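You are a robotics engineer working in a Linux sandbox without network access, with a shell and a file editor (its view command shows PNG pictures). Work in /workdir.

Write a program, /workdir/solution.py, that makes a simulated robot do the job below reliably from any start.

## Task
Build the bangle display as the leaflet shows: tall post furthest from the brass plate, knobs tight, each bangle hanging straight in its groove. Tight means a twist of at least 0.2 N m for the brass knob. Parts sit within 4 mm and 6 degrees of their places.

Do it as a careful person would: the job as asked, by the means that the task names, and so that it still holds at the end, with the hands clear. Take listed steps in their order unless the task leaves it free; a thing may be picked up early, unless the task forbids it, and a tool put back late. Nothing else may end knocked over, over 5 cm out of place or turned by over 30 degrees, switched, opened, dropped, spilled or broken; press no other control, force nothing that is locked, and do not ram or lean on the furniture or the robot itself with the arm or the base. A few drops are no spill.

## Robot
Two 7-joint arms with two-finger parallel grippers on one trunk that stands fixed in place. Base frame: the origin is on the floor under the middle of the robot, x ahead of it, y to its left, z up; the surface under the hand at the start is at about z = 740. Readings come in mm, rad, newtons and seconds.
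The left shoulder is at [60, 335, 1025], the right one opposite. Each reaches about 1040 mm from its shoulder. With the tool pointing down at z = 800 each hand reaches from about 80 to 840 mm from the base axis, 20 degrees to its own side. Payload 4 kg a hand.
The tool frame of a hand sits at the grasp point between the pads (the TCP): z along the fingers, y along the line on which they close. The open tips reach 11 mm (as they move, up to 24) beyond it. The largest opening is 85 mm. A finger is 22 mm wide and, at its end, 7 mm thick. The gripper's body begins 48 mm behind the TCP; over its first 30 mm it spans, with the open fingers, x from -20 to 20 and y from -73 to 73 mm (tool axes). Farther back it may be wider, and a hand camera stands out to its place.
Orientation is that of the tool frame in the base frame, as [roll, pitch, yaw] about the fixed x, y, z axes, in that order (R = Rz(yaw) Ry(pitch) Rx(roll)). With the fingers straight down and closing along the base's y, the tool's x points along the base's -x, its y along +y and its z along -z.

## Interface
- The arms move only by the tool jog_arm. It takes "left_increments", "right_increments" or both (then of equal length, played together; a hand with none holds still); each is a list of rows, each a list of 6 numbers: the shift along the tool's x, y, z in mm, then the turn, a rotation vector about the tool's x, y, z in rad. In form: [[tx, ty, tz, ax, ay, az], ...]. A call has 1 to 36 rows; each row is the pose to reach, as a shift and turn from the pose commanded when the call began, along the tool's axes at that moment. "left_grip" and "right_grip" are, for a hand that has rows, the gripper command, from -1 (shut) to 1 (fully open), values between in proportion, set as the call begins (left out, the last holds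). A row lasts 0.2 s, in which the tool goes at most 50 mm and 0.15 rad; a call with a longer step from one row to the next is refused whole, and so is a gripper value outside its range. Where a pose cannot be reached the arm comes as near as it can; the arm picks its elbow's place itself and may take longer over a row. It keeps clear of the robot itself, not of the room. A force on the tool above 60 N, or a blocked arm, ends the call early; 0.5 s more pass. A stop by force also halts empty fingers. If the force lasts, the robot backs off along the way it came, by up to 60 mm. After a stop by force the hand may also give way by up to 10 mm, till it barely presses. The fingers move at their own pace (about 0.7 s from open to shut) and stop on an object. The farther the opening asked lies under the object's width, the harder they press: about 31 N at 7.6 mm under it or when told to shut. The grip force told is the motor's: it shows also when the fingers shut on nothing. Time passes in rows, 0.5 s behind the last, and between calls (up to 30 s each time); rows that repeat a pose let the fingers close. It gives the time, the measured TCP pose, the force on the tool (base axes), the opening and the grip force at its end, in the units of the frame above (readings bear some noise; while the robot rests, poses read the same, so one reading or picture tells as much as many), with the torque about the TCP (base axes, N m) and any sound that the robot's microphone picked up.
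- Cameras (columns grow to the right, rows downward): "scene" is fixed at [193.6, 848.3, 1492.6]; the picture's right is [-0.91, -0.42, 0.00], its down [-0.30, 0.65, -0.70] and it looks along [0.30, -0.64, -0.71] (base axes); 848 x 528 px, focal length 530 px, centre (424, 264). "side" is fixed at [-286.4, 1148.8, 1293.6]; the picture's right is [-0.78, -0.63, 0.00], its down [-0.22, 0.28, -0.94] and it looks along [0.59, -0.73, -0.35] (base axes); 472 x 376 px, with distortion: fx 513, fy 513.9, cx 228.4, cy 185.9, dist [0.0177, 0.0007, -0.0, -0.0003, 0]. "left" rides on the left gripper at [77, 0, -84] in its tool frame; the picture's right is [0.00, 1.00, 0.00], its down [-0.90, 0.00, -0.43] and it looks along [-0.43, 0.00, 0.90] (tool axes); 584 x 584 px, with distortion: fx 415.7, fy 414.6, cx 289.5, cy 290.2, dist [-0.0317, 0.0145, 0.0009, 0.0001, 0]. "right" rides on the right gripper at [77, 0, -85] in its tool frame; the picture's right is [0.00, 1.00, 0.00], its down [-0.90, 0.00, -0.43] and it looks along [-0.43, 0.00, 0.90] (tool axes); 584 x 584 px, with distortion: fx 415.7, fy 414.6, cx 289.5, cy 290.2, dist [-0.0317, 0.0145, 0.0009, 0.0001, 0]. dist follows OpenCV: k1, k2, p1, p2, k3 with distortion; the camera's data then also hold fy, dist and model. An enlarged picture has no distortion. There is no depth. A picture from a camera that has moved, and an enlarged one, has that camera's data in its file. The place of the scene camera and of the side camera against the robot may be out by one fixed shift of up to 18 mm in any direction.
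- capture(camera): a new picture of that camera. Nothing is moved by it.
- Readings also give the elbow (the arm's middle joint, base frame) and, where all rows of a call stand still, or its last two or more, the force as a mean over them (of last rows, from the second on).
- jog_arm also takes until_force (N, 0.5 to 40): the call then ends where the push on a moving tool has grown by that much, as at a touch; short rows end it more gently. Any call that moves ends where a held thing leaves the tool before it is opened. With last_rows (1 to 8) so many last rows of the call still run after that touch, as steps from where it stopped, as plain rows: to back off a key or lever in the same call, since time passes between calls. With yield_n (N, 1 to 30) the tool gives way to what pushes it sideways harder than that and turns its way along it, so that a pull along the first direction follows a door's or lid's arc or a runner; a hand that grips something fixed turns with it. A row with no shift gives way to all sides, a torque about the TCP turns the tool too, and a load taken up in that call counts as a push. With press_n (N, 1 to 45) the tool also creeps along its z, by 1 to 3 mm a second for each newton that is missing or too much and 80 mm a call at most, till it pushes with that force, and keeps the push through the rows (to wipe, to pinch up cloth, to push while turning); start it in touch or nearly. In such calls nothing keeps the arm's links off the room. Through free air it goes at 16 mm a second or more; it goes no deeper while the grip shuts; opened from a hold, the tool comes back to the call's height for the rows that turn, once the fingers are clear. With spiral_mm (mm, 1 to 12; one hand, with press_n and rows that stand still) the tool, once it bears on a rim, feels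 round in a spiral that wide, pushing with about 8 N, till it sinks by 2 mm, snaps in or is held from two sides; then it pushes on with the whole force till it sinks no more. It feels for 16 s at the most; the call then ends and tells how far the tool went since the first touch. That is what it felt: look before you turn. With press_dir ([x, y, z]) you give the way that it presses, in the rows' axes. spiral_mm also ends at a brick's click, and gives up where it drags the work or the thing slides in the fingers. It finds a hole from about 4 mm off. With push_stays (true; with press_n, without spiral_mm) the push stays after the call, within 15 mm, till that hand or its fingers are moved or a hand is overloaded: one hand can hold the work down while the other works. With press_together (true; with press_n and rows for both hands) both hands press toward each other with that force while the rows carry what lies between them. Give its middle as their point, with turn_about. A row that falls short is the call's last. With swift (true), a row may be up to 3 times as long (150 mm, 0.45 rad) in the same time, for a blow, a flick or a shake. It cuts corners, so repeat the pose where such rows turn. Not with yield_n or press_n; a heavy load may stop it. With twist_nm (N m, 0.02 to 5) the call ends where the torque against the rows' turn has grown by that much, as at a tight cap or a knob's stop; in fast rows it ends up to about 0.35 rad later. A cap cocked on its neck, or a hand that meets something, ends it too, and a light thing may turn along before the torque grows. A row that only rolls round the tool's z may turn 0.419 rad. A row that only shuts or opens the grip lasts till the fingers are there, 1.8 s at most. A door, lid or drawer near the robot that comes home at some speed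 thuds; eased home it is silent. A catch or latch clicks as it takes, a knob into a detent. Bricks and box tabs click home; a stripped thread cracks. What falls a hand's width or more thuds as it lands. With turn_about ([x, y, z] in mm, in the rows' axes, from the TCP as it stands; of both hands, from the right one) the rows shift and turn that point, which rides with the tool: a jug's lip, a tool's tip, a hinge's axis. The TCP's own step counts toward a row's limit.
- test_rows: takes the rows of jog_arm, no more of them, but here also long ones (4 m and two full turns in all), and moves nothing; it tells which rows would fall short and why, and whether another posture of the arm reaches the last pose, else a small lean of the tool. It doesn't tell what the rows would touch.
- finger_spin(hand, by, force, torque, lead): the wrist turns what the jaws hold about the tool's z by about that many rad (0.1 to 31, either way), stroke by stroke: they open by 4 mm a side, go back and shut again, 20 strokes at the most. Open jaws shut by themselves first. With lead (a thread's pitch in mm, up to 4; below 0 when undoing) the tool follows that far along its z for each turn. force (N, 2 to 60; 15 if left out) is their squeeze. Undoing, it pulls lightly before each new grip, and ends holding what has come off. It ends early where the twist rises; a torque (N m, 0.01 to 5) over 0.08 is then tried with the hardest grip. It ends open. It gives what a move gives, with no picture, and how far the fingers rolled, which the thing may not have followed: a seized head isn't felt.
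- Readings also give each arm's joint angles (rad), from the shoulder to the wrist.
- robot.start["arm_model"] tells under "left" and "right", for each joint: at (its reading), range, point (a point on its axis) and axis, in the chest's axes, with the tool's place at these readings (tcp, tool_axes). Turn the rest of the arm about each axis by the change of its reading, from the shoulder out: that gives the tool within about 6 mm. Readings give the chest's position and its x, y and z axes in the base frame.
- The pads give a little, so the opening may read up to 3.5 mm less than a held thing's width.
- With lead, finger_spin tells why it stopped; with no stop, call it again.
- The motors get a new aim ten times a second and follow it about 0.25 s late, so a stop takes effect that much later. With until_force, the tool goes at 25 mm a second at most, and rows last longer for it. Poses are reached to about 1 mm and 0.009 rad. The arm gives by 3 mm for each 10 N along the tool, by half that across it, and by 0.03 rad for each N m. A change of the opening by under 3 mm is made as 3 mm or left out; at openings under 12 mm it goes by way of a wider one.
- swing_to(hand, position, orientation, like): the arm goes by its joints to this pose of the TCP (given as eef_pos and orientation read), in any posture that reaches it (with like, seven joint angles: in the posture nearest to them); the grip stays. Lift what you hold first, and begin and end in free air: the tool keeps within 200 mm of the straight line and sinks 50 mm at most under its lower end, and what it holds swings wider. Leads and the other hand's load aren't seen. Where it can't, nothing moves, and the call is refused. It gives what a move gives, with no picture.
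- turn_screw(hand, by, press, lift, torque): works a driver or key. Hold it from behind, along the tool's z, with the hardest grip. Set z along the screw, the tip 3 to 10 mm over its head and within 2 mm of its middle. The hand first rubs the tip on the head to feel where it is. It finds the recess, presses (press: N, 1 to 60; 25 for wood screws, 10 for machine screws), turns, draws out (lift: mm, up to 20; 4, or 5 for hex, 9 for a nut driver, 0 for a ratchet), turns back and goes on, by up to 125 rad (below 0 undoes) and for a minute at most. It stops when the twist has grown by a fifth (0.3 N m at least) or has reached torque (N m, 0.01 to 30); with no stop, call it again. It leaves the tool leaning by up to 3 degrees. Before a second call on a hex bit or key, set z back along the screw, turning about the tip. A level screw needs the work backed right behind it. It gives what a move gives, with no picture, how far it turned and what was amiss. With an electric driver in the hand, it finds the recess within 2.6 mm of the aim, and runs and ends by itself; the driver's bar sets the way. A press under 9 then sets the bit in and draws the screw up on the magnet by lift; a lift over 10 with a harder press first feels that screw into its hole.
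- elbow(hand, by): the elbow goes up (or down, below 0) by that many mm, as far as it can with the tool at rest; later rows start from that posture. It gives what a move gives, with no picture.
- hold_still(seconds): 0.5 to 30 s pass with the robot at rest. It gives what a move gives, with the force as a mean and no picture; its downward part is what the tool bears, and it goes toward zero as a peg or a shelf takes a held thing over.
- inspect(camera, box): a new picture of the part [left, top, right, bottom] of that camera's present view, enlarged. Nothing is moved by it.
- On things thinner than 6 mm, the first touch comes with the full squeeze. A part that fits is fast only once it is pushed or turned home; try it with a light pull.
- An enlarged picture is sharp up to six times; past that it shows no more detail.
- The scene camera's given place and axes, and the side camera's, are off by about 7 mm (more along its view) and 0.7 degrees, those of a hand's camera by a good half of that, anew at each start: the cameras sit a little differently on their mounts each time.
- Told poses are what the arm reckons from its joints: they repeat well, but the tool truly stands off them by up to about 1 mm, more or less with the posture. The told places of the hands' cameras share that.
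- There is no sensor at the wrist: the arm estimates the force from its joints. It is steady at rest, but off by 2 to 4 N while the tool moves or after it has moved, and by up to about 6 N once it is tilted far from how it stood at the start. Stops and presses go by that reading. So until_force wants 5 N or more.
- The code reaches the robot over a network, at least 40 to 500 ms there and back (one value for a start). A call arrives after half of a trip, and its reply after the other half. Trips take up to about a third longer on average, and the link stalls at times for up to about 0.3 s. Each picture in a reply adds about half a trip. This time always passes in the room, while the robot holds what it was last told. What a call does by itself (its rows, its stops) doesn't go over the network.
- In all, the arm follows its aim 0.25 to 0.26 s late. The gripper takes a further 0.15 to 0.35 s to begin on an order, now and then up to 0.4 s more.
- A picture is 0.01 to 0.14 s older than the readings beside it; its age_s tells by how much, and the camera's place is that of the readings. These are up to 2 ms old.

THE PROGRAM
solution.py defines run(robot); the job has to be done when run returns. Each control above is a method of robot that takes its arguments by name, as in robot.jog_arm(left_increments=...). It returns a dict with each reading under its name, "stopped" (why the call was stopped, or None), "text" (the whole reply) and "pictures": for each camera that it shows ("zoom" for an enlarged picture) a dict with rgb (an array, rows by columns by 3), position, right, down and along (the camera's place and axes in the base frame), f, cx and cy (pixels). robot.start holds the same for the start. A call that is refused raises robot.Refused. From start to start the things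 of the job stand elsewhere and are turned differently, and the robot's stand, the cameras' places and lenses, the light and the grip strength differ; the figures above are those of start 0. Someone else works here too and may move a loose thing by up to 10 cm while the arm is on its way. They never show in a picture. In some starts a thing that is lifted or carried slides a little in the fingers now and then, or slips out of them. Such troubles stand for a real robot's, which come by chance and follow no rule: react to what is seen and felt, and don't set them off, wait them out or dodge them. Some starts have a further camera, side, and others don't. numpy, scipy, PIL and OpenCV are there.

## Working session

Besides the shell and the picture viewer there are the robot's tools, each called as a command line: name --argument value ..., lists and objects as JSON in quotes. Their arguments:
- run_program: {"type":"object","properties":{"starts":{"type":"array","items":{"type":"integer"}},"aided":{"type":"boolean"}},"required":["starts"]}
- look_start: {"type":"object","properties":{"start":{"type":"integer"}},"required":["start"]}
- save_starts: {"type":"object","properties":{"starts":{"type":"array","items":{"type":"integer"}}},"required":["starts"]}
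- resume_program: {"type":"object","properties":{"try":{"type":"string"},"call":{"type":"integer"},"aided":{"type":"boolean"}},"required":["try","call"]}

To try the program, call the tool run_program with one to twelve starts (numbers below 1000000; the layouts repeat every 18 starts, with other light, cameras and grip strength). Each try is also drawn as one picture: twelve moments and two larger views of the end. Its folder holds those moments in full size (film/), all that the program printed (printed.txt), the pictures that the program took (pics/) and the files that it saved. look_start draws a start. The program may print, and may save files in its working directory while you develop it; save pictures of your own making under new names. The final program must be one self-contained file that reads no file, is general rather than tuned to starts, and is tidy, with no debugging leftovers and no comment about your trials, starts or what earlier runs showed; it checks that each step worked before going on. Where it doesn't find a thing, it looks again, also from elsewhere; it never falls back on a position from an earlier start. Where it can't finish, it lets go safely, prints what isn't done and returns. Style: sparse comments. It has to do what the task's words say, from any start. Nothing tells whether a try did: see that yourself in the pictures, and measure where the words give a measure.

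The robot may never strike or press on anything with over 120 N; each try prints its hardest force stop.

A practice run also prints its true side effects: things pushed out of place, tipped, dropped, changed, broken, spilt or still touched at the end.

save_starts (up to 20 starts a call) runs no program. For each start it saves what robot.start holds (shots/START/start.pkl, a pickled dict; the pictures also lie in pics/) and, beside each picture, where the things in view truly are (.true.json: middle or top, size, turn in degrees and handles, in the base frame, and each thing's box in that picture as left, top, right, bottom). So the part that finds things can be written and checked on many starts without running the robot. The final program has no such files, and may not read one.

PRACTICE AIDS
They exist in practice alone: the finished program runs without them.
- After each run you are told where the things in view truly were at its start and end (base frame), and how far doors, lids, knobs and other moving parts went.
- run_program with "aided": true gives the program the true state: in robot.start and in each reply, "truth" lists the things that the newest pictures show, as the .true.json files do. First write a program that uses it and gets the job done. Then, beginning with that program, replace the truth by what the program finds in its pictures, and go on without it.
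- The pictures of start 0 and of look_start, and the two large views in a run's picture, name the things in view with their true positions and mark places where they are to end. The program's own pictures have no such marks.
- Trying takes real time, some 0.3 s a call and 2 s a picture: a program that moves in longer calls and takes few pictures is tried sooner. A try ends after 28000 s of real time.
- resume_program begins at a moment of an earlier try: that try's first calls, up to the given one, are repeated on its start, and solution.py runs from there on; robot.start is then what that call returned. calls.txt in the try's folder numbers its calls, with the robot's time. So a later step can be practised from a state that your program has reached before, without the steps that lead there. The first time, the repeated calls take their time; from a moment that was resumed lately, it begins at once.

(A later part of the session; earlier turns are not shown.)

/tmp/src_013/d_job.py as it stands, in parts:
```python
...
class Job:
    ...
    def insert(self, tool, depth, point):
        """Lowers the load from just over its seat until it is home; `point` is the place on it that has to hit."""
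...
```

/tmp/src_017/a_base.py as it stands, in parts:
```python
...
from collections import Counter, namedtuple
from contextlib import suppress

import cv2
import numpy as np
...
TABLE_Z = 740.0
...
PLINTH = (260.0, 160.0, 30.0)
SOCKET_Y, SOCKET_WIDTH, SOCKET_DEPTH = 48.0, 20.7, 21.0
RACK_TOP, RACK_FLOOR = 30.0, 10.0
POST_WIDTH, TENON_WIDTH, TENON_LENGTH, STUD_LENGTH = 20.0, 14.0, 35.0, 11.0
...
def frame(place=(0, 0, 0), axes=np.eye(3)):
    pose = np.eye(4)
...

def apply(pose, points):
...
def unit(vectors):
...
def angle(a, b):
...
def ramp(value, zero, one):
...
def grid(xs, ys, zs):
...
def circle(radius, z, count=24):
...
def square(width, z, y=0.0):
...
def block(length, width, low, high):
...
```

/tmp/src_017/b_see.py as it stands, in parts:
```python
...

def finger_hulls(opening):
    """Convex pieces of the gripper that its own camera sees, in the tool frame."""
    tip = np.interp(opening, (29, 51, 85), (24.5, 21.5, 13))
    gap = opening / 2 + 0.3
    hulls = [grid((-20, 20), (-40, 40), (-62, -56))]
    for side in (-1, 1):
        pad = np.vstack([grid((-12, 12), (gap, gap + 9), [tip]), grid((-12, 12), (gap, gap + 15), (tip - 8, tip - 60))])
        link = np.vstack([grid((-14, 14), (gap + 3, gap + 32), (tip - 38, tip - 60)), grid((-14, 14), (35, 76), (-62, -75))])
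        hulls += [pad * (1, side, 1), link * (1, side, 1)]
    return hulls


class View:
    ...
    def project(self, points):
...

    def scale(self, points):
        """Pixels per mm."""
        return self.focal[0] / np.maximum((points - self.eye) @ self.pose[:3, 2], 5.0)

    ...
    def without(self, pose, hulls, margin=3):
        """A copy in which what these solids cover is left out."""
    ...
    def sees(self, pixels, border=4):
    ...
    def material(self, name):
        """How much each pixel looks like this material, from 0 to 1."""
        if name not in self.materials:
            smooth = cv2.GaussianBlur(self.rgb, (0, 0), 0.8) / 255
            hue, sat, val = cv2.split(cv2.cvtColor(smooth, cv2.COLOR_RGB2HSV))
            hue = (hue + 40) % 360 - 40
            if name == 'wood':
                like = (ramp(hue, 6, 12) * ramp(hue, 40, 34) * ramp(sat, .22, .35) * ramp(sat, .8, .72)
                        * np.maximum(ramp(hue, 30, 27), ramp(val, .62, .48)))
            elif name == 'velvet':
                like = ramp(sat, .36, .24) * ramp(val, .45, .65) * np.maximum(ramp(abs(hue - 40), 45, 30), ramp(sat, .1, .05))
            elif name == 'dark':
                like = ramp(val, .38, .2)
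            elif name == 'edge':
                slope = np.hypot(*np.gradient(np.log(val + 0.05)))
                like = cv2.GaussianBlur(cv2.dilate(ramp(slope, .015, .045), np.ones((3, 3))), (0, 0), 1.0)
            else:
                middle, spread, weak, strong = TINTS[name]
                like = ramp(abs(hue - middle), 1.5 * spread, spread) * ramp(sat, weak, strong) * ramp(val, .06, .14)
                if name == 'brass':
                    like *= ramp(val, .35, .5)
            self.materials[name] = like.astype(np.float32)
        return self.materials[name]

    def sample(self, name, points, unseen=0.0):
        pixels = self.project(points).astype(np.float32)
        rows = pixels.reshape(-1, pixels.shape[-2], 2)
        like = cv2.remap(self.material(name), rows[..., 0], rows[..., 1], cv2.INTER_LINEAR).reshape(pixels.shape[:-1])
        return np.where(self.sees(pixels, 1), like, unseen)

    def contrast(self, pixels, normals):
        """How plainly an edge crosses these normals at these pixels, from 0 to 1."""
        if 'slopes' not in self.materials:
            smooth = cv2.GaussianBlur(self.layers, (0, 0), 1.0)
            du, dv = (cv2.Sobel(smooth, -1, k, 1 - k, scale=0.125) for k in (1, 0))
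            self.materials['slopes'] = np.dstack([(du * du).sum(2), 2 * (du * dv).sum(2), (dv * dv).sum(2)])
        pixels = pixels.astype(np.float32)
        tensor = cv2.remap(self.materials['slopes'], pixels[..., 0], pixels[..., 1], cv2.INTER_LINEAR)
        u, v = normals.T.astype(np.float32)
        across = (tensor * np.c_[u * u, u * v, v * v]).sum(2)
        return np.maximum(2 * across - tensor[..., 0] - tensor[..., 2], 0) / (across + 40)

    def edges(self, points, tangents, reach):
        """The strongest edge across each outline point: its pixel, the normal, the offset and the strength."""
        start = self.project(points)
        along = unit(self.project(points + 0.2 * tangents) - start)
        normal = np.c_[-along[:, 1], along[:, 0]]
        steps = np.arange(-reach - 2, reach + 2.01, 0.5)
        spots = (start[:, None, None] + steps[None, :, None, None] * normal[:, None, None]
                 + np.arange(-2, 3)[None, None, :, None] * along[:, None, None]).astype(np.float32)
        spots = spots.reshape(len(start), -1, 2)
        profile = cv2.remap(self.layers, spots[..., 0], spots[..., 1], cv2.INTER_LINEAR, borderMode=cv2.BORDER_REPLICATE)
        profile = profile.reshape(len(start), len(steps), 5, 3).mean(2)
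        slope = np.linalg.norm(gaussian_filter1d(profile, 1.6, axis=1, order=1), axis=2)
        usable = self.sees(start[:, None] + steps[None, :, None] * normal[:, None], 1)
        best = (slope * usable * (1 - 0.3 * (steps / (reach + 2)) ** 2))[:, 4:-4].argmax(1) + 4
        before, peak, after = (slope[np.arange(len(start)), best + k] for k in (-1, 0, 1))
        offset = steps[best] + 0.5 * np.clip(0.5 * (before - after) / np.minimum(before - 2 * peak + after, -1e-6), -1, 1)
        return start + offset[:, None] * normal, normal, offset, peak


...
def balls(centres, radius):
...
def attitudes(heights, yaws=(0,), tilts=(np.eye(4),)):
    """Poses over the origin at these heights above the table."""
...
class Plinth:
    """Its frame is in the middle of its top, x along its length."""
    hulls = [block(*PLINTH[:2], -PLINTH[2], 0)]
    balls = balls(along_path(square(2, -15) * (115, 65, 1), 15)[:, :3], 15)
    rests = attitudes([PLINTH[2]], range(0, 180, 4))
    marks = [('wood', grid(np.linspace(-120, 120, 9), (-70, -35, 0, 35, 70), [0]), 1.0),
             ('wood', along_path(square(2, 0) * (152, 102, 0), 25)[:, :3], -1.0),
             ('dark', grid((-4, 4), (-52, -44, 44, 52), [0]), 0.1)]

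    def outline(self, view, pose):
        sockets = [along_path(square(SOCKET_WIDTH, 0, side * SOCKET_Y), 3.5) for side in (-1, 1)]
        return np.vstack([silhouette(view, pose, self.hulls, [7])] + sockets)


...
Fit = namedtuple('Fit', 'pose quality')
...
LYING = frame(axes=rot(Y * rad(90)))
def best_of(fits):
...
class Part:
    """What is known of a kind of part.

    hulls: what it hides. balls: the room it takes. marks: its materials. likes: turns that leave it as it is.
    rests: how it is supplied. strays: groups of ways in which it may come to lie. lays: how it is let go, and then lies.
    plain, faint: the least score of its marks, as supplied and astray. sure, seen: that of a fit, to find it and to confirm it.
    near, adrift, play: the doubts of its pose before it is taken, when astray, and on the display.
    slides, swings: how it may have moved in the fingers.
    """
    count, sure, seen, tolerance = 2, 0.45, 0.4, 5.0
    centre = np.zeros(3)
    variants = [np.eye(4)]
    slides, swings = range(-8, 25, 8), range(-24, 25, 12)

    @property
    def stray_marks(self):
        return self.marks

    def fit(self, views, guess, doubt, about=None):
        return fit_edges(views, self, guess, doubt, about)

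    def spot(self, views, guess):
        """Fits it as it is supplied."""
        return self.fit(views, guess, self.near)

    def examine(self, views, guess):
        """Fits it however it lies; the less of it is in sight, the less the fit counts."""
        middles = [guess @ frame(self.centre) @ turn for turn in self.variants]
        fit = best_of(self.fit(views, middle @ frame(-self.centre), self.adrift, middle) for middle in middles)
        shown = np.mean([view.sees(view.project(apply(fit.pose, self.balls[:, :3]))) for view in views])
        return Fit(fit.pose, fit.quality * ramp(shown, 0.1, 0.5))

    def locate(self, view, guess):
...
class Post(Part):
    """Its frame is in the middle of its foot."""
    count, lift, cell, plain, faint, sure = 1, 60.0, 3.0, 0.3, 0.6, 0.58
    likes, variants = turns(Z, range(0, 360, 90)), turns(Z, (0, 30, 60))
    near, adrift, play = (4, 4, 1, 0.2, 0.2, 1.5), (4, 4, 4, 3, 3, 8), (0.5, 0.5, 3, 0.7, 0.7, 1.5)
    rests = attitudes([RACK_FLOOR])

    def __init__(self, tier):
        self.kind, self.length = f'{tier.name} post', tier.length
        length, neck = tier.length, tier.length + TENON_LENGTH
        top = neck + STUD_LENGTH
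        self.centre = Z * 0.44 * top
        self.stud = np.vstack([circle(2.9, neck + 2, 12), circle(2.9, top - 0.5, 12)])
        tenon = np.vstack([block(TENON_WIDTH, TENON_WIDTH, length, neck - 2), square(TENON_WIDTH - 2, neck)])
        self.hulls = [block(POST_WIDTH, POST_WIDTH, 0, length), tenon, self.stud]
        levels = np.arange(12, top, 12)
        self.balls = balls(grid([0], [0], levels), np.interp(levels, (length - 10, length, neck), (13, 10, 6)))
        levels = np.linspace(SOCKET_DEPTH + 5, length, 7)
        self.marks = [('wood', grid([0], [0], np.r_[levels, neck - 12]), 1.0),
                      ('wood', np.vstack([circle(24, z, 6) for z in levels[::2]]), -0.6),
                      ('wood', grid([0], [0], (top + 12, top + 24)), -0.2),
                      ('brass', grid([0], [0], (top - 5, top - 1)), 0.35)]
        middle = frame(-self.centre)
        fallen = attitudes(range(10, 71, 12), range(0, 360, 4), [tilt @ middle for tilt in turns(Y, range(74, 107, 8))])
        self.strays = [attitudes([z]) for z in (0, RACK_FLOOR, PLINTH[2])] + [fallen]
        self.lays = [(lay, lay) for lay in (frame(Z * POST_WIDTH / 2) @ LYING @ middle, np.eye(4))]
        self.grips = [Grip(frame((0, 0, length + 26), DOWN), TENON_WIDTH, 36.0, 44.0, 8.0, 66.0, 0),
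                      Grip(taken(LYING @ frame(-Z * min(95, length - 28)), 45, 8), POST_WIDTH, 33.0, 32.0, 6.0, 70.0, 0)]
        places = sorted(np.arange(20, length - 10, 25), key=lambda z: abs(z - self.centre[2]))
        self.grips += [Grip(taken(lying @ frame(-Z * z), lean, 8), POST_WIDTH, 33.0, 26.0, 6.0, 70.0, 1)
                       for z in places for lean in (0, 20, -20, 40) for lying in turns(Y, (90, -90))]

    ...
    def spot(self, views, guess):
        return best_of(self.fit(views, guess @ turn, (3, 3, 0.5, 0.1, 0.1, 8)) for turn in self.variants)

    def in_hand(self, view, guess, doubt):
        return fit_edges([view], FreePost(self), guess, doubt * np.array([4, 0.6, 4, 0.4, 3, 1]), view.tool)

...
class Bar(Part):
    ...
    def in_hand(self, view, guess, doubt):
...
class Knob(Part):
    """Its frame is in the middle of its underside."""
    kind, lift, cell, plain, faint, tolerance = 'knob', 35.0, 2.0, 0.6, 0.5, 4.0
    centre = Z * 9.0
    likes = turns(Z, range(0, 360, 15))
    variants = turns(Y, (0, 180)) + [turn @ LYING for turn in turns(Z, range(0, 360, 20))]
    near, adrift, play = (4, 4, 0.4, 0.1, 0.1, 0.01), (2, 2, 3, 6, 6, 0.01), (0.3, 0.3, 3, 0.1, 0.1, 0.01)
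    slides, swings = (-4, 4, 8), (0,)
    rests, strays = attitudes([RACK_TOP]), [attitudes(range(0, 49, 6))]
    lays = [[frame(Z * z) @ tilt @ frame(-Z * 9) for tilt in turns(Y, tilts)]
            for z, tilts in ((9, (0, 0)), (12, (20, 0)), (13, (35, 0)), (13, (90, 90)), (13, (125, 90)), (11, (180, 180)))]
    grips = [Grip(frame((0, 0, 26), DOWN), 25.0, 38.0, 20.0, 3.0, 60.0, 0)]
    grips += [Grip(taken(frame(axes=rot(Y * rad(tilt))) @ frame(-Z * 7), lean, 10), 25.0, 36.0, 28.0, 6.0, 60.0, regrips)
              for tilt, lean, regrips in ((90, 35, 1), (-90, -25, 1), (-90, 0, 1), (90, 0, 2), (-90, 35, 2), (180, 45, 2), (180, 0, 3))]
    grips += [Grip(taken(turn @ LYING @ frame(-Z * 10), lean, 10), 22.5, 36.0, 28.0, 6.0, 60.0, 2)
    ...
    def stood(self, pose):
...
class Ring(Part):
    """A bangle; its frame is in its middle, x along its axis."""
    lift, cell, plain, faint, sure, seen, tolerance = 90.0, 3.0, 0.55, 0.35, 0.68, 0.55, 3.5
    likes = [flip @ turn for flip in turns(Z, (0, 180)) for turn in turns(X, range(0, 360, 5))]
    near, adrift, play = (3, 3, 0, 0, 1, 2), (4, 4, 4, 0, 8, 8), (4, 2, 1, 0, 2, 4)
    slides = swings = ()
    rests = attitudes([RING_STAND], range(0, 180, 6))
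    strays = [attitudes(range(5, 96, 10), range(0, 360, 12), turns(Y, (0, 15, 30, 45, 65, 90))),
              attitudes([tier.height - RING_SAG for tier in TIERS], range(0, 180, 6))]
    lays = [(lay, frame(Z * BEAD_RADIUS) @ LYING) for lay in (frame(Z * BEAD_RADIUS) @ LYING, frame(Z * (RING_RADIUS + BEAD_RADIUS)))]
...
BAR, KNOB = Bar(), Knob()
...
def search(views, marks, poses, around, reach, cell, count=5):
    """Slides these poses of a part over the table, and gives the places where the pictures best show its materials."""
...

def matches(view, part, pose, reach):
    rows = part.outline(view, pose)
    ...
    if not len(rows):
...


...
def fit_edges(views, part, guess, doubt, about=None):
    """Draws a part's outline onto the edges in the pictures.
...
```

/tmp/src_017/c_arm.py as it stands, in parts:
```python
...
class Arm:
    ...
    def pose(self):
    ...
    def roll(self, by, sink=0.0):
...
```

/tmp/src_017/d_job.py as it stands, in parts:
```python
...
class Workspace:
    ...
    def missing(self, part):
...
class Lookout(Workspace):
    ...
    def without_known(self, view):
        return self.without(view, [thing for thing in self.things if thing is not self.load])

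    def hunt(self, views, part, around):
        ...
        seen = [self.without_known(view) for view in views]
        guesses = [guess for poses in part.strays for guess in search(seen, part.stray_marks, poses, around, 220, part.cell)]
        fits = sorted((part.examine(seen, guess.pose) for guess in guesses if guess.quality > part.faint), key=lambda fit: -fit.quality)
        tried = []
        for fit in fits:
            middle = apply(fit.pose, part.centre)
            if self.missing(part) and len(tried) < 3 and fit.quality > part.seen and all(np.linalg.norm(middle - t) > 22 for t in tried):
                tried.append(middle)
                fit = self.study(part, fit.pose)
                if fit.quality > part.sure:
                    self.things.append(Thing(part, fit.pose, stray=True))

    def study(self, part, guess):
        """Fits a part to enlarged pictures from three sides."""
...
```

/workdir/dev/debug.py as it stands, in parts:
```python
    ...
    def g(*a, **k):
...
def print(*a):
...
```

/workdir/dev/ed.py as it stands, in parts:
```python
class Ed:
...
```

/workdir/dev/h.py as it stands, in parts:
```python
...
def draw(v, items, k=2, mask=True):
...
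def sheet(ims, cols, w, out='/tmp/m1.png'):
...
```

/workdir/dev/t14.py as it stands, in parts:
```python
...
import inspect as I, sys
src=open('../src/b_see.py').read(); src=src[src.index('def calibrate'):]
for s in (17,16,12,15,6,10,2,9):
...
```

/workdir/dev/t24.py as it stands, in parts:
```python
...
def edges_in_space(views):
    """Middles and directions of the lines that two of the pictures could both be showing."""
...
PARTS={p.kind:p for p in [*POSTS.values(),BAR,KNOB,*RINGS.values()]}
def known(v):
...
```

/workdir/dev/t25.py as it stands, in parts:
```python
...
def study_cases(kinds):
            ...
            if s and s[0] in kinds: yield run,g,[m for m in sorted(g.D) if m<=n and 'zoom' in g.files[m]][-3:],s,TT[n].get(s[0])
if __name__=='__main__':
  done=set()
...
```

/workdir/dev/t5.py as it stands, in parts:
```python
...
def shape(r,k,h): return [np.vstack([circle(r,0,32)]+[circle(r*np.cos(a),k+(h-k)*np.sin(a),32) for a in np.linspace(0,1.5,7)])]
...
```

View /tmp/m1.png

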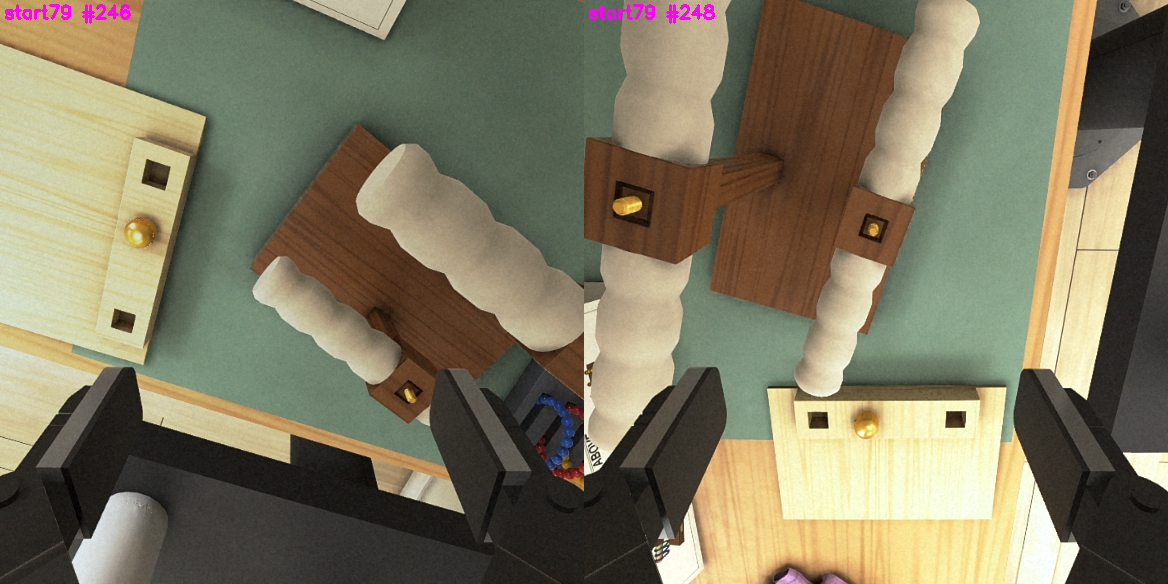

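```bash
cd /workdir/dev; python3 - <<'E'
from ed import Ed
a=Ed('src/a_base.py')
a("from contextlib import suppress\n","from contextlib import suppress\nfrom itertools import combinations\n")
b=Ed('src/b_see.py')
b('''def finger_hulls(opening):''','''def read(image, pixels):
    """The picture's values at these pixels, whatever the shape of their array."""
    spots = pixels.astype(np.float32).reshape(-1, pixels.shape[-2], 2)
    values = cv2.remap(image, spots[..., 0], spots[..., 1], cv2.INTER_LINEAR, borderMode=cv2.BORDER_REPLICATE)
    return values.reshape(pixels.shape[:-1] + image.shape[2:])


def finger_hulls(opening):''')
b('''    def scale(self, points):''','''    def rays(self, pixels):
        matrix = np.r_[np.c_[np.diag(self.focal), self.middle], [Z]]
        plain = cv2.undistortPoints(pixels.reshape(-1, 1, 2).astype(float), matrix, self.lens).reshape(pixels.shape)
        return unit(np.insert(plain, 2, 1.0, axis=-1) @ self.pose[:3, :3].T)

    def scale(self, points):''')
b('''            elif name == 'edge':
                slope = np.hypot(*np.gradient(np.log(val + 0.05)))
                like = cv2.GaussianBlur(cv2.dilate(ramp(slope, .015, .045), np.ones((3, 3))), (0, 0), 1.0)
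''','')
b('''        pixels = self.project(points).astype(np.float32)
        rows = pixels.reshape(-1, pixels.shape[-2], 2)
        like = cv2.remap(self.material(name), rows[..., 0], rows[..., 1], cv2.INTER_LINEAR).reshape(pixels.shape[:-1])
        return np.where(self.sees(pixels, 1), like, unseen)

    def contrast(self, pixels, normals):''','''        pixels = self.project(points)
        return np.where(self.sees(pixels, 1), read(self.material(name), pixels), unseen)

    def contrast(self, pixels, normals, grain=40):''')
b('''        pixels = pixels.astype(np.float32)
        tensor = cv2.remap(self.materials['slopes'], pixels[..., 0], pixels[..., 1], cv2.INTER_LINEAR)
        u, v = normals.T.astype(np.float32)
        across = (tensor * np.c_[u * u, u * v, v * v]).sum(2)
        return np.maximum(2 * across - tensor[..., 0] - tensor[..., 2], 0) / (across + 40)
''','''        uu, uv, vv = np.moveaxis(read(self.materials['slopes'], pixels), -1, 0)
        u, v = np.moveaxis(normals.astype(np.float32), -1, 0)
        across = uu * u * u + uv * u * v + vv * v * v
        return np.maximum(2 * across - uu - vv, 0) / (across + grain)

    def wooden_edges(self):
        """The long straight edges that border on wood, each as the rays to its two ends."""
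        wood, detector = self.material('wood'), cv2.createLineSegmentDetector()
        found = [detector.detect(image.astype(np.uint8))[0] for image in (np.sqrt(255 * self.layers[..., 0]), 255 * wood)]
        ends = np.vstack([np.zeros((1, 1, 4))] + [lines for lines in found if lines is not None]).reshape(-1, 2, 2)
        middles = ends.mean(1)
        wooden = read(cv2.blur(wood, (9, 9)), middles) > 0.2
        return self.rays(ends)[wooden & self.sees(middles) & (np.linalg.norm(ends[:, 1] - ends[:, 0], axis=1) > 25)]
''')
b('''                 + np.arange(-2, 3)[None, None, :, None] * along[:, None, None]).astype(np.float32)
        spots = spots.reshape(len(start), -1, 2)
        profile = cv2.remap(self.layers, spots[..., 0], spots[..., 1], cv2.INTER_LINEAR, borderMode=cv2.BORDER_REPLICATE)
        profile = profile.reshape(len(start), len(steps), 5, 3).mean(2)
''','''                 + np.arange(-2, 3)[None, None, :, None] * along[:, None, None])
        profile = read(self.layers, spots.reshape(len(start), -1, 2)).reshape(len(start), len(steps), 5, 3).mean(2)
''')
b('''    hulls = [block(*PLINTH[:2], -PLINTH[2], 0)]
''','''    hulls = [block(*PLINTH[:2], -PLINTH[2], 0)]
    rim = [np.roll(square(1, 0) * PLINTH, k, axis=0)[:2] for k in range(4)]
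''')
b('''    plain, faint: the least score of its marks, as supplied and astray. sure, seen: that of a fit, to find it and to confirm it.
''','''    plain, faint: the least score of its marks, as supplied and astray. sure, likely: that of a fit. seen: that which confirms it.
''')
b("    count, sure, seen, tolerance = 2, 0.45, 0.4, 5.0\n","    count, sure, likely, seen, tolerance = 2, 0.45, 0.45, 0.4, 5.0\n")
b('''    def examine(self, views, guess):
        """Fits it however it lies; the less of it is in sight, the less the fit counts."""
        middles = [guess @ frame(self.centre) @ turn for turn in self.variants]
        fit = best_of(self.fit(views, middle @ frame(-self.centre), self.adrift, middle) for middle in middles)
        shown = np.mean([view.sees(view.project(apply(fit.pose, self.balls[:, :3]))) for view in views])
        return Fit(fit.pose, fit.quality * ramp(shown, 0.1, 0.5))
''','''    def seek(self, views, around, reach):
        """Rough poses at which it may lie astray."""
        return [guess for poses in self.strays for guess in search(views, self.stray_marks, poses, around, reach, self.cell)]

    def fit_stray(self, views, guess):
        """The less of it is in sight, the less the fit counts."""
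        fit = self.fit(views, guess, self.adrift, guess @ frame(self.centre))
        shown = np.mean([view.sees(view.project(apply(fit.pose, self.balls[:, :3]))) for view in views])
        return Fit(fit.pose, fit.quality * ramp(shown, 0.1, 0.5))

    def examine(self, views, guess):
        """Fits it however it lies."""
        return best_of(self.fit_stray(views, guess @ frame(self.centre) @ turn @ frame(-self.centre)) for turn in self.variants)
''')
b("    count, lift, cell, plain, faint, sure = 1, 60.0, 3.0, 0.3, 0.6, 0.58\n    likes, variants = turns(Z, range(0, 360, 90)), turns(Z, (0, 30, 60))\n",
  "    count, lift, cell, plain, faint, sure, likely = 1, 60.0, 3.0, 0.3, 0.9, 0.58, 0.5\n    likes = turns(Z, range(0, 360, 90))\n")
b('''        middle = frame(-self.centre)
        fallen = attitudes(range(10, 71, 12), range(0, 360, 4), [tilt @ middle for tilt in turns(Y, range(74, 107, 8))])
        self.strays = [attitudes([z]) for z in (0, RACK_FLOOR, PLINTH[2])] + [fallen]
''','''        # Rows of level, width, and what it counts to find two edges that far apart there, and to find wood there.
        self.signs = np.array([(z, POST_WIDTH, 0.1, 0.06) for z in np.linspace(SOCKET_DEPTH, length - 6, 10)]
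                              + [(length + z, TENON_WIDTH, 0.17, 0.08) for z in (8, 18, 28)]
                              + [(length + z, POST_WIDTH, -0.1, 0) for z in (8, 18, 28)]
                              + [(z, POST_WIDTH, -0.1, -0.03) for z in (-8, -18)]
                              + [(top + z, TENON_WIDTH, -0.05, -0.05) for z in (4, 14)])
''')
b("@ LYING @ middle, np.eye(4))]","@ LYING @ frame(-self.centre), np.eye(4))]")
b('''    @property
    def stray_marks(self):
        return self.marks + [('edge', grid([0], (-10.5, 10.5), np.linspace(8, self.length - 5, 10)), 0.6)]

''','''    def scores(self, views, poses):
        """How well the pictures show it at each of these poses: wood between two edges, which step in at the tenon."""
        levels, widths, for_edges, for_wood = self.signs.T
        axis = poses[:, :3, 2]
        line = poses[:, None, :3, 3] + levels[:, None] * axis[:, None]
        edges, wood = [], []
        for view in views:
            side = unit(np.cross(axis, line[:, 5] - view.eye))[:, None]
            half = abs(side @ poses[:, :3, :2]).sum(2) * widths / 2
            pixels = np.array([view.project(line + k * half[..., None] * side) for k in (-1, 1)])
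            normals = unit(pixels[0, :, 9] - pixels[0, :, 0])[:, None, ::-1] * (-1, 1)
            edges.append(np.where(view.sees(pixels, 1).all(0), np.sqrt(view.contrast(pixels, normals, 15).prod(0)), np.nan))
            wood.append(view.sample('wood', line, np.nan))
        return sum(np.nansum(seen, 0) / ((~np.isnan(seen)).sum(0) + 0.3) @ weights
                   for seen, weights in ((edges, for_edges), (wood, for_wood)))

    def seek(self, views, around, reach):
        """Any straight wooden edge may be one of its four long ones, at any place along it."""
        steps = np.array([turn @ frame((POST_WIDTH / 2, POST_WIDTH / 2, -z))
                          for turn in turns(Z, range(0, 360, 15)) for z in np.arange(15, self.length, 12)])
        guesses = []
        for middle, along in edges_in_space(views, around, reach + self.length / 2):
            across = unit(np.cross(Z, along))
            poses = np.vstack([frame(middle, np.c_[np.cross(across, way), across, way]) @ steps for way in (along, -along)])
            lowest = poses[:, 2, 3] + np.minimum(poses[:, 2, 2], 0) * (self.length + TENON_LENGTH)
            scores = self.scores(views, poses) * (lowest > TABLE_Z - 4)
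            guesses.append(Fit(poses[scores.argmax()], scores.max()))
        return sorted(guesses, key=lambda guess: -guess.quality)[:12]

    def examine(self, views, guess):
        return best_of(self.fit_stray(views, near.pose) for near in self.seek(views, apply(guess, self.centre), 30)[:3])

''')
b("for turn in self.variants)\n\n    def in_hand(self, view, guess, doubt):\n        return fit_edges([view], FreePost","for turn in turns(Z, (0, 30, 60)))\n\n    def in_hand(self, view, guess, doubt):\n        return fit_edges([view], FreePost")
b("    variants = turns(Y, (0, 180)) + [turn @ LYING for turn in turns(Z, range(0, 360, 20))]\n",
  "    variants = [turn @ tilt for tilt, step in zip(turns(Y, range(0, 181, 30)), (360, 45, 30, 20, 30, 45, 360))\n                for turn in turns(Z, range(0, 360, step))]\n")
b('''    def examine(self, views, guess):
        fit = super().examine(views, self.stood(guess))
''','''    def fit_stray(self, views, guess):
        """Its outline is much the same either way up, but the underside is evenly lit, which the dome never is."""
        fit = super().fit_stray(views, guess)
        face, votes = apply(fit.pose, np.vstack([circle(radius, 0) for radius in (5.5, 7, 8.5)])), []
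        for view in views:
            pixels = view.project(face)
            if angle(-fit.pose[:3, 2], view.eye - face[0]) < 65 and view.sees(pixels).mean() > 0.8:
                tones = read(view.layers, pixels)[:, 0]
                votes.append(2 * ramp(tones.std() / (tones.mean() + 10), 0.09, 0.04) - 1)
        return Fit(fit.pose, fit.quality * (1 + 0.3 * sum(votes) / (len(votes) + 0.5)))

    def examine(self, views, guess):
        fit = super().examine(views, self.stood(guess))
''')
b("    lift, cell, plain, faint, sure, seen, tolerance = 90.0, 3.0, 0.55, 0.35, 0.68, 0.55, 3.5\n","    lift, cell, plain, faint, sure, likely, seen, tolerance = 90.0, 3.0, 0.55, 0.35, 0.68, 0.68, 0.55, 3.5\n")
b('''def matches(view, part, pose, reach):''','''def edges_in_space(views, around, reach):
    """The middles and directions of straight wooden edges round a place that two of the pictures could both be showing."""
    found = []
    for (eye, rays), (other_eye, other_rays) in combinations([(view.eye, view.wooden_edges()) for view in views], 2):
        rays, other_rays = np.repeat(rays, len(other_rays), 0), np.tile(other_rays, (len(rays), 1, 1))
        ends = []
        for start, ways, apex, fan in ((eye, rays, other_eye, other_rays), (other_eye, other_rays, eye, rays)):
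            plane = unit(np.cross(fan[:, 0], fan[:, 1]))[:, None]
            ends.append(start + ways * (plane @ (apex - start) / (ways * plane).sum(2))[..., None])
        first, along = ends[0][:, 0], unit(ends[0][:, 1] - ends[0][:, 0])
        spans = np.sort(((ends - first[:, None]) * along[:, None]).sum(3))
        low, high = spans[..., 0].max(0), spans[..., 1].min(0)
        middles, heights = first + along * (low + high)[:, None] / 2, np.hstack(ends)[..., 2] - TABLE_Z
        keep = ((high - low > 20) & (np.ptp(spans, axis=2).max(0) < 230) & (heights.min(1) > -5) & (heights.max(1) < 250)
                & (np.linalg.norm((middles - around)[:, :2], axis=1) < reach))
        found += zip(middles[keep], along[keep])
    return found


def matches(view, part, pose, reach):''')
d=Ed('src/d_job.py')
d('''        return self.without(view, [thing for thing in self.things if thing is not self.load])
''','''        return self.without(view, [thing for thing in self.things if thing is not self.load]).without(self.plinth, Plinth.rim, 2)
''')
d('''        guesses = [guess for poses in part.strays for guess in search(seen, part.stray_marks, poses, around, 220, part.cell)]
        fits = sorted((part.examine(seen, guess.pose) for guess in guesses if guess.quality > part.faint), key=lambda fit: -fit.quality)
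        tried = []
        for fit in fits:
            middle = apply(fit.pose, part.centre)
            if self.missing(part) and len(tried) < 3 and fit.quality > part.seen and all(np.linalg.norm(middle - t) > 22 for t in tried):
                tried.append(middle)
                fit = self.study(part, fit.pose)
                if fit.quality > part.sure:
''','''        fits = [(guess.quality, part.fit_stray(seen, guess.pose)) for guess in part.seek(seen, around, 220) if guess.quality > part.faint]
        tried = []
        for _, fit in sorted(fits, key=lambda pair: -pair[0] * pair[1].quality):
            middle = apply(fit.pose, part.centre)
            fresh = len(tried) < 3 and all(np.linalg.norm(middle - other) > 22 for other in tried)
            if self.missing(part) and fresh and fit.quality > 0.7 * part.likely:
                tried.append(middle)
                fit = self.study(part, fit.pose)
                if fit.quality > part.likely:
''')
E
cat > t26.py <<'E'
from t25 import study_cases,PARTS,known
from h import *
import sys
def kn(v): return known(v).without(v.d['plinth'],Plinth.rim,2)
if __name__=='__main__':
  ims=[]; C=[c for c in study_cases(('knob',))]
  pick={'72':range(6),'76':(0,3,5),'77':(0,1,2,3,4,6,9,-2,-1),'79':(1,),'81':(1,2,3,4)}
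  for r,idx in pick.items():
    L=[c for c in C if c[0].endswith(r)]
    for i in idx:
        run,g,ns,(kind,guess,pose,q),T=L[i]; V=[kn(g(n)) for n in ns]; t=time.time()
        F=sorted((KNOB.fit_stray(V,KNOB.stood(guess)@frame(KNOB.centre)@turn@frame(-KNOB.centre)) for turn in KNOB.variants),key=lambda f:-f.quality)
        f=F[0]; o=[x for x in F if angle(x.pose[:3,2],f.pose[:3,2])>40][0]
        print(len(ims),r,ns[-1],f'{f.quality:.2f} tilt {angle(f.pose[:3,2],Z):.0f} z {apply(f.pose,KNOB.centre)[2]:.1f} | {o.quality:.2f} tilt {angle(o.pose[:3,2],Z):.0f} off {angle(o.pose[:3,2],f.pose[:3,2]):.0f}  {time.time()-t:.0f}s',flush=True)
        c=apply(f.pose,KNOB.centre); v=max(V,key=lambda v:v.sees(v.project(c+circle(15,0))).sum()); im=draw(v,[(KNOB,f.pose)],1)
        a,b=v.project(apply(f.pose,[(0,0,0),(0,0,30)])); cv2.arrowedLine(im,tuple(a.astype(int).tolist()),tuple(b.astype(int).tolist()),(0,0,255),1)
        u=v.project(c[None])[0]; s=int(28*v.scale(c)); im=cv2.resize(cv2.getRectSubPix(im,(2*s,2*s),tuple(map(float,u))),(200,200)); cv2.putText(im,str(len(ims)),(4,18),0,.6,(255,0,255),2); ims.append(im)
  sheet(ims,8,200)
E
timeout 570 python3 t26.py
```

```text
0 72 436 0.83 tilt 55 z 776.8 | 0.60 tilt 33 off 82  3s
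1 72 457 0.89 tilt 54 z 776.8 | 0.61 tilt 33 off 81  3s
2 72 482 0.66 tilt 86 z 776.8 | 0.49 tilt 27 off 75  3s
3 72 509 0.69 tilt 31 z 754.2 | 0.66 tilt 38 off 60  3s
4 72 530 0.79 tilt 3 z 754.8 | 0.67 tilt 50 off 53  3s
5 72 560 0.74 tilt 87 z 757.3 | 0.57 tilt 30 off 80  3s
6 76 232 0.32 tilt 89 z 800.8 | 0.30 tilt 59 off 121  2s
7 76 276 0.56 tilt 39 z 748.5 | 0.56 tilt 58 off 85  2s
8 76 354 0.60 tilt 107 z 748.1 | 0.53 tilt 69 off 161  2s
9 77 219 0.87 tilt 1 z 778.9 | 0.65 tilt 179 off 180  3s
10 77 255 0.80 tilt 90 z 751.0 | 0.60 tilt 99 off 170  3s
11 77 282 0.86 tilt 1 z 748.5 | 0.67 tilt 180 off 179  3s
12 77 311 1.06 tilt 139 z 752.7 | 0.85 tilt 52 off 170  2s
13 77 338 0.75 tilt 93 z 757.3 | 0.56 tilt 97 off 169  3s
14 77 401 0.94 tilt 92 z 751.3 | 0.59 tilt 95 off 172  3s
15 77 479 0.82 tilt 89 z 751.5 | 0.57 tilt 36 off 98  3s
16 77 712 0.83 tilt 50 z 753.7 | 0.76 tilt 32 off 73  2s
17 77 726 0.78 tilt 32 z 753.9 | 0.78 tilt 50 off 74  2s
18 79 293 0.73 tilt 2 z 779.3 | 0.67 tilt 51 off 52  2s
19 81 297 0.89 tilt 87 z 757.9 | 0.59 tilt 36 off 77  3s
20 81 324 0.91 tilt 1 z 755.7 | 0.68 tilt 179 off 180  3s
21 81 353 0.78 tilt 88 z 758.4 | 0.56 tilt 90 off 178  3s
22 81 384 0.91 tilt 1 z 755.2 | 0.68 tilt 179 off 180  3s
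```

View /tmp/m1.png

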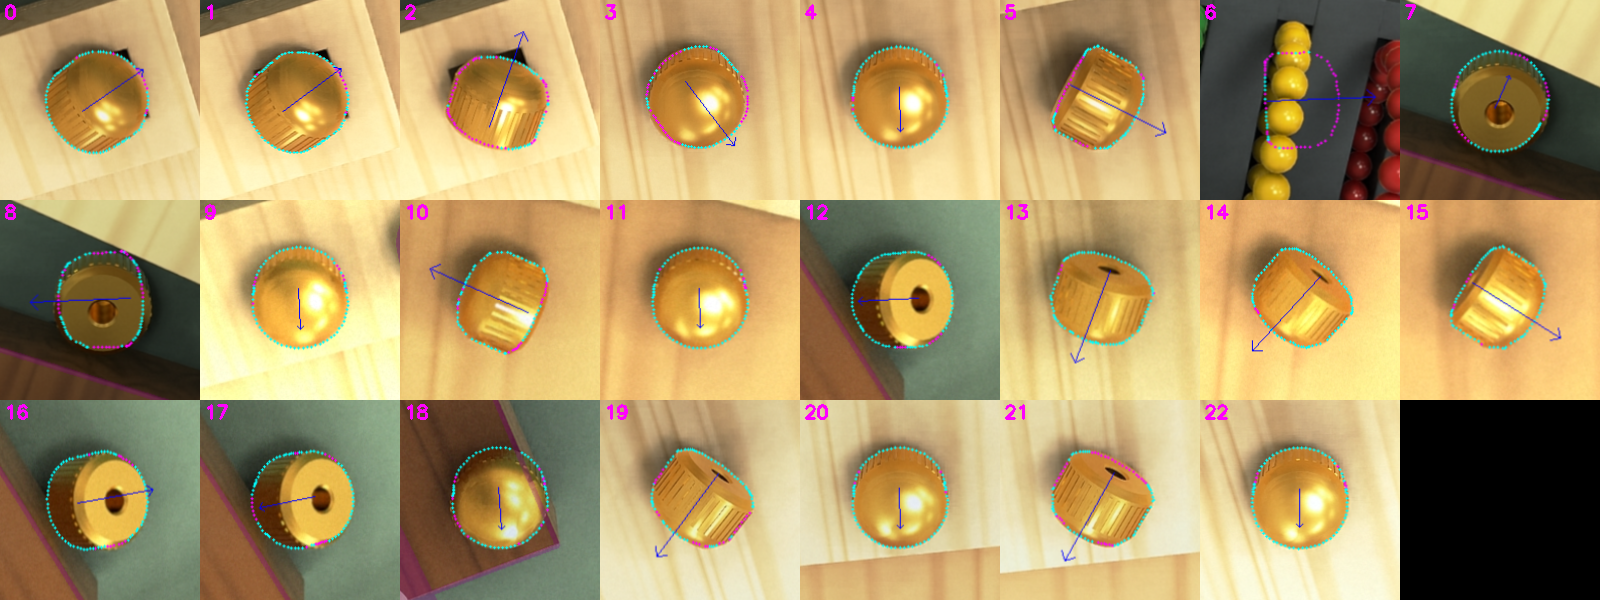

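```bash
cd /workdir; wc -l src/*.py dev/*.py | tail -50; cat src/a_base.py
```

```text
   100 dev/debug.py
    39 dev/e_drop.py
    37 dev/e_drop2.py
    28 dev/e_drop3.py
    44 dev/e_drop4.py
     5 dev/ed.py
    56 dev/h.py
    26 dev/kin.py
    14 dev/kz.py
    10 dev/lg.py
    23 dev/meas.py
    70 dev/mock.py
    55 dev/mock2.py
    14 dev/mont.py
    24 dev/pcases.py
    19 dev/pr.py
    23 dev/st1.py
    34 dev/st2.py
    13 dev/sum.py
    15 dev/t1.py
    13 dev/t10.py
    21 dev/t11.py
    13 dev/t12.py
     6 dev/t13.py
    23 dev/t14.py
    15 dev/t15.py
    16 dev/t16.py
     8 dev/t17.py
    29 dev/t18.py
     5 dev/t19.py
    28 dev/t2.py
    32 dev/t20.py
    29 dev/t21.py
    17 dev/t22.py
    26 dev/t23.py
    86 dev/t24.py
    24 dev/t25.py
    18 dev/t26.py
    28 dev/t3.py
    21 dev/t4.py
    12 dev/t5.py
    14 dev/t6.py
    30 dev/t7.py
    19 dev/t8.py
    11 dev/t9.py
    49 dev/v0.py
    39 dev/x0.py
    49 dev/x1.py
    13 dev/x2.py
  3327 total
"""Builds the bangle display with the left arm, guided by that hand's camera. Lengths are in mm."""
from collections import Counter, namedtuple
from contextlib import suppress
from itertools import combinations

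import cv2
import numpy as np
from scipy.linalg import eigh
from scipy.ndimage import gaussian_filter1d
from scipy.optimize import least_squares, minimize
from scipy.spatial.distance import cdist
from scipy.spatial.transform import Rotation

TABLE_Z = 740.0
TRAY_TOP = 6.0
PLINTH = (260.0, 160.0, 30.0)
SOCKET_Y, SOCKET_WIDTH, SOCKET_DEPTH = 48.0, 20.7, 21.0
RACK_TOP, RACK_FLOOR = 30.0, 10.0
POST_WIDTH, TENON_WIDTH, TENON_LENGTH, STUD_LENGTH = 20.0, 14.0, 35.0, 11.0
HUB = (40.0, 40.0, 36.0)
BAR_END, BAR_RADIUS, GROOVE_RADIUS = 130.0, 18.0, 15.0
GROOVES = (45.0, 78.0, 111.0)
KNOB_PROFILE = ((11.3, 0.0), (13.1, 1.8), (13.1, 12.6), (11.0, 16.7), (6.5, 19.0), (0.5, 19.8))
RING_RADIUS, BEAD_RADIUS = 35.0, 5.0
RING_STAND, BOX_TOP = 46.0, 35.0
RING_SAG = 15.0

# The leaflet: each post's length, its bar's height over the table, its side of the plinth (the brass plate is at -y)
# and its bangles from the hub outward.
Tier = namedtuple('Tier', 'name length height side colours')
TIERS = (Tier('short', 110.0, 137.0, -1, ('green', 'blue', 'purple')),
         Tier('tall', 200.0, 227.0, 1, ('red', 'orange', 'yellow')))

X, Y, Z = np.eye(3)
DOWN = np.diag([-1.0, 1.0, -1.0])
CAMERA_AT, CAMERA_PITCH = np.array([77.0, 0.0, -84.0]), 25.45
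rad = np.radians


def rot(vector):
    return cv2.Rodrigues(np.asarray(vector, float))[0]


def rotvec(matrix):
    return Rotation.from_matrix(matrix).as_rotvec()


def frame(place=(0, 0, 0), axes=np.eye(3)):
    pose = np.eye(4)
    pose[:3, :3], pose[:3, 3] = axes, place
    return pose


def apply(pose, points):
    return np.asarray(points, float) @ pose[:3, :3].T + pose[:3, 3]


def inverse(pose):
    return frame(-pose[:3, 3] @ pose[:3, :3], pose[:3, :3].T)


def nudged(pose, step):
    """The pose after a shift and a turn (degrees) along its own axes."""
    return pose @ frame(step[:3], rot(rad(step[3:])))


def shifted(pose, by):
    return frame(pose[:3, 3] + by, pose[:3, :3])


def at_height(pose, z):
    return shifted(pose, Z * (z - pose[2, 3]))


def flat(place, yaw):
    return frame(place, rot(Z * rad(yaw)))


def heading(vector):
    return np.degrees(np.arctan2(vector[1], vector[0]))


def upright(pose):
    return flat(pose[:3, 3], heading(pose[:3, 0]))


def turns(axis, degrees):
    return [frame(axes=rot(axis * rad(d))) for d in degrees]


def hand_pose(place, yaw, lean=0.0):
    """Fingers down. At yaw 0 the camera is on the robot's side; a lean takes the wrist away from that side."""
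    return frame(place, rot(Z * rad(yaw)) @ rot(Y * rad(lean)) @ DOWN)


def facing(yaw, lean=0.0):
    return hand_pose((0, 0, 0), yaw, lean)


def unit(vectors):
    return vectors / np.maximum(np.linalg.norm(vectors, axis=-1, keepdims=True), 1e-9)


def apart(a, b):
    return np.linalg.norm(a[:3, 3] - b[:3, 3])


def turned(a, b):
    return np.degrees(np.arccos(np.clip(((a[:3, :3] * b[:3, :3]).sum() - 1) / 2, -1, 1)))


def angle(a, b):
    return np.degrees(np.arccos(np.clip(unit(a) @ unit(b), -1, 1)))


def ramp(value, zero, one):
    return np.clip((value - zero) / (one - zero), 0, 1)


def grid(xs, ys, zs):
    return np.stack(np.meshgrid(xs, ys, zs), -1).reshape(-1, 3).astype(float)


def circle(radius, z, count=24):
    turn = np.linspace(0, 2 * np.pi, count, endpoint=False)
    return np.c_[radius * np.cos(turn), radius * np.sin(turn), np.full(count, float(z))]


def square(width, z, y=0.0):
    return np.array([[-1, -1, 0], [1, -1, 0], [1, 1, 0], [-1, 1, 0]]) * width / 2 + (0, y, z)


def block(length, width, low, high):
    return grid((-length / 2, length / 2), (-width / 2, width / 2), (low, high))
```

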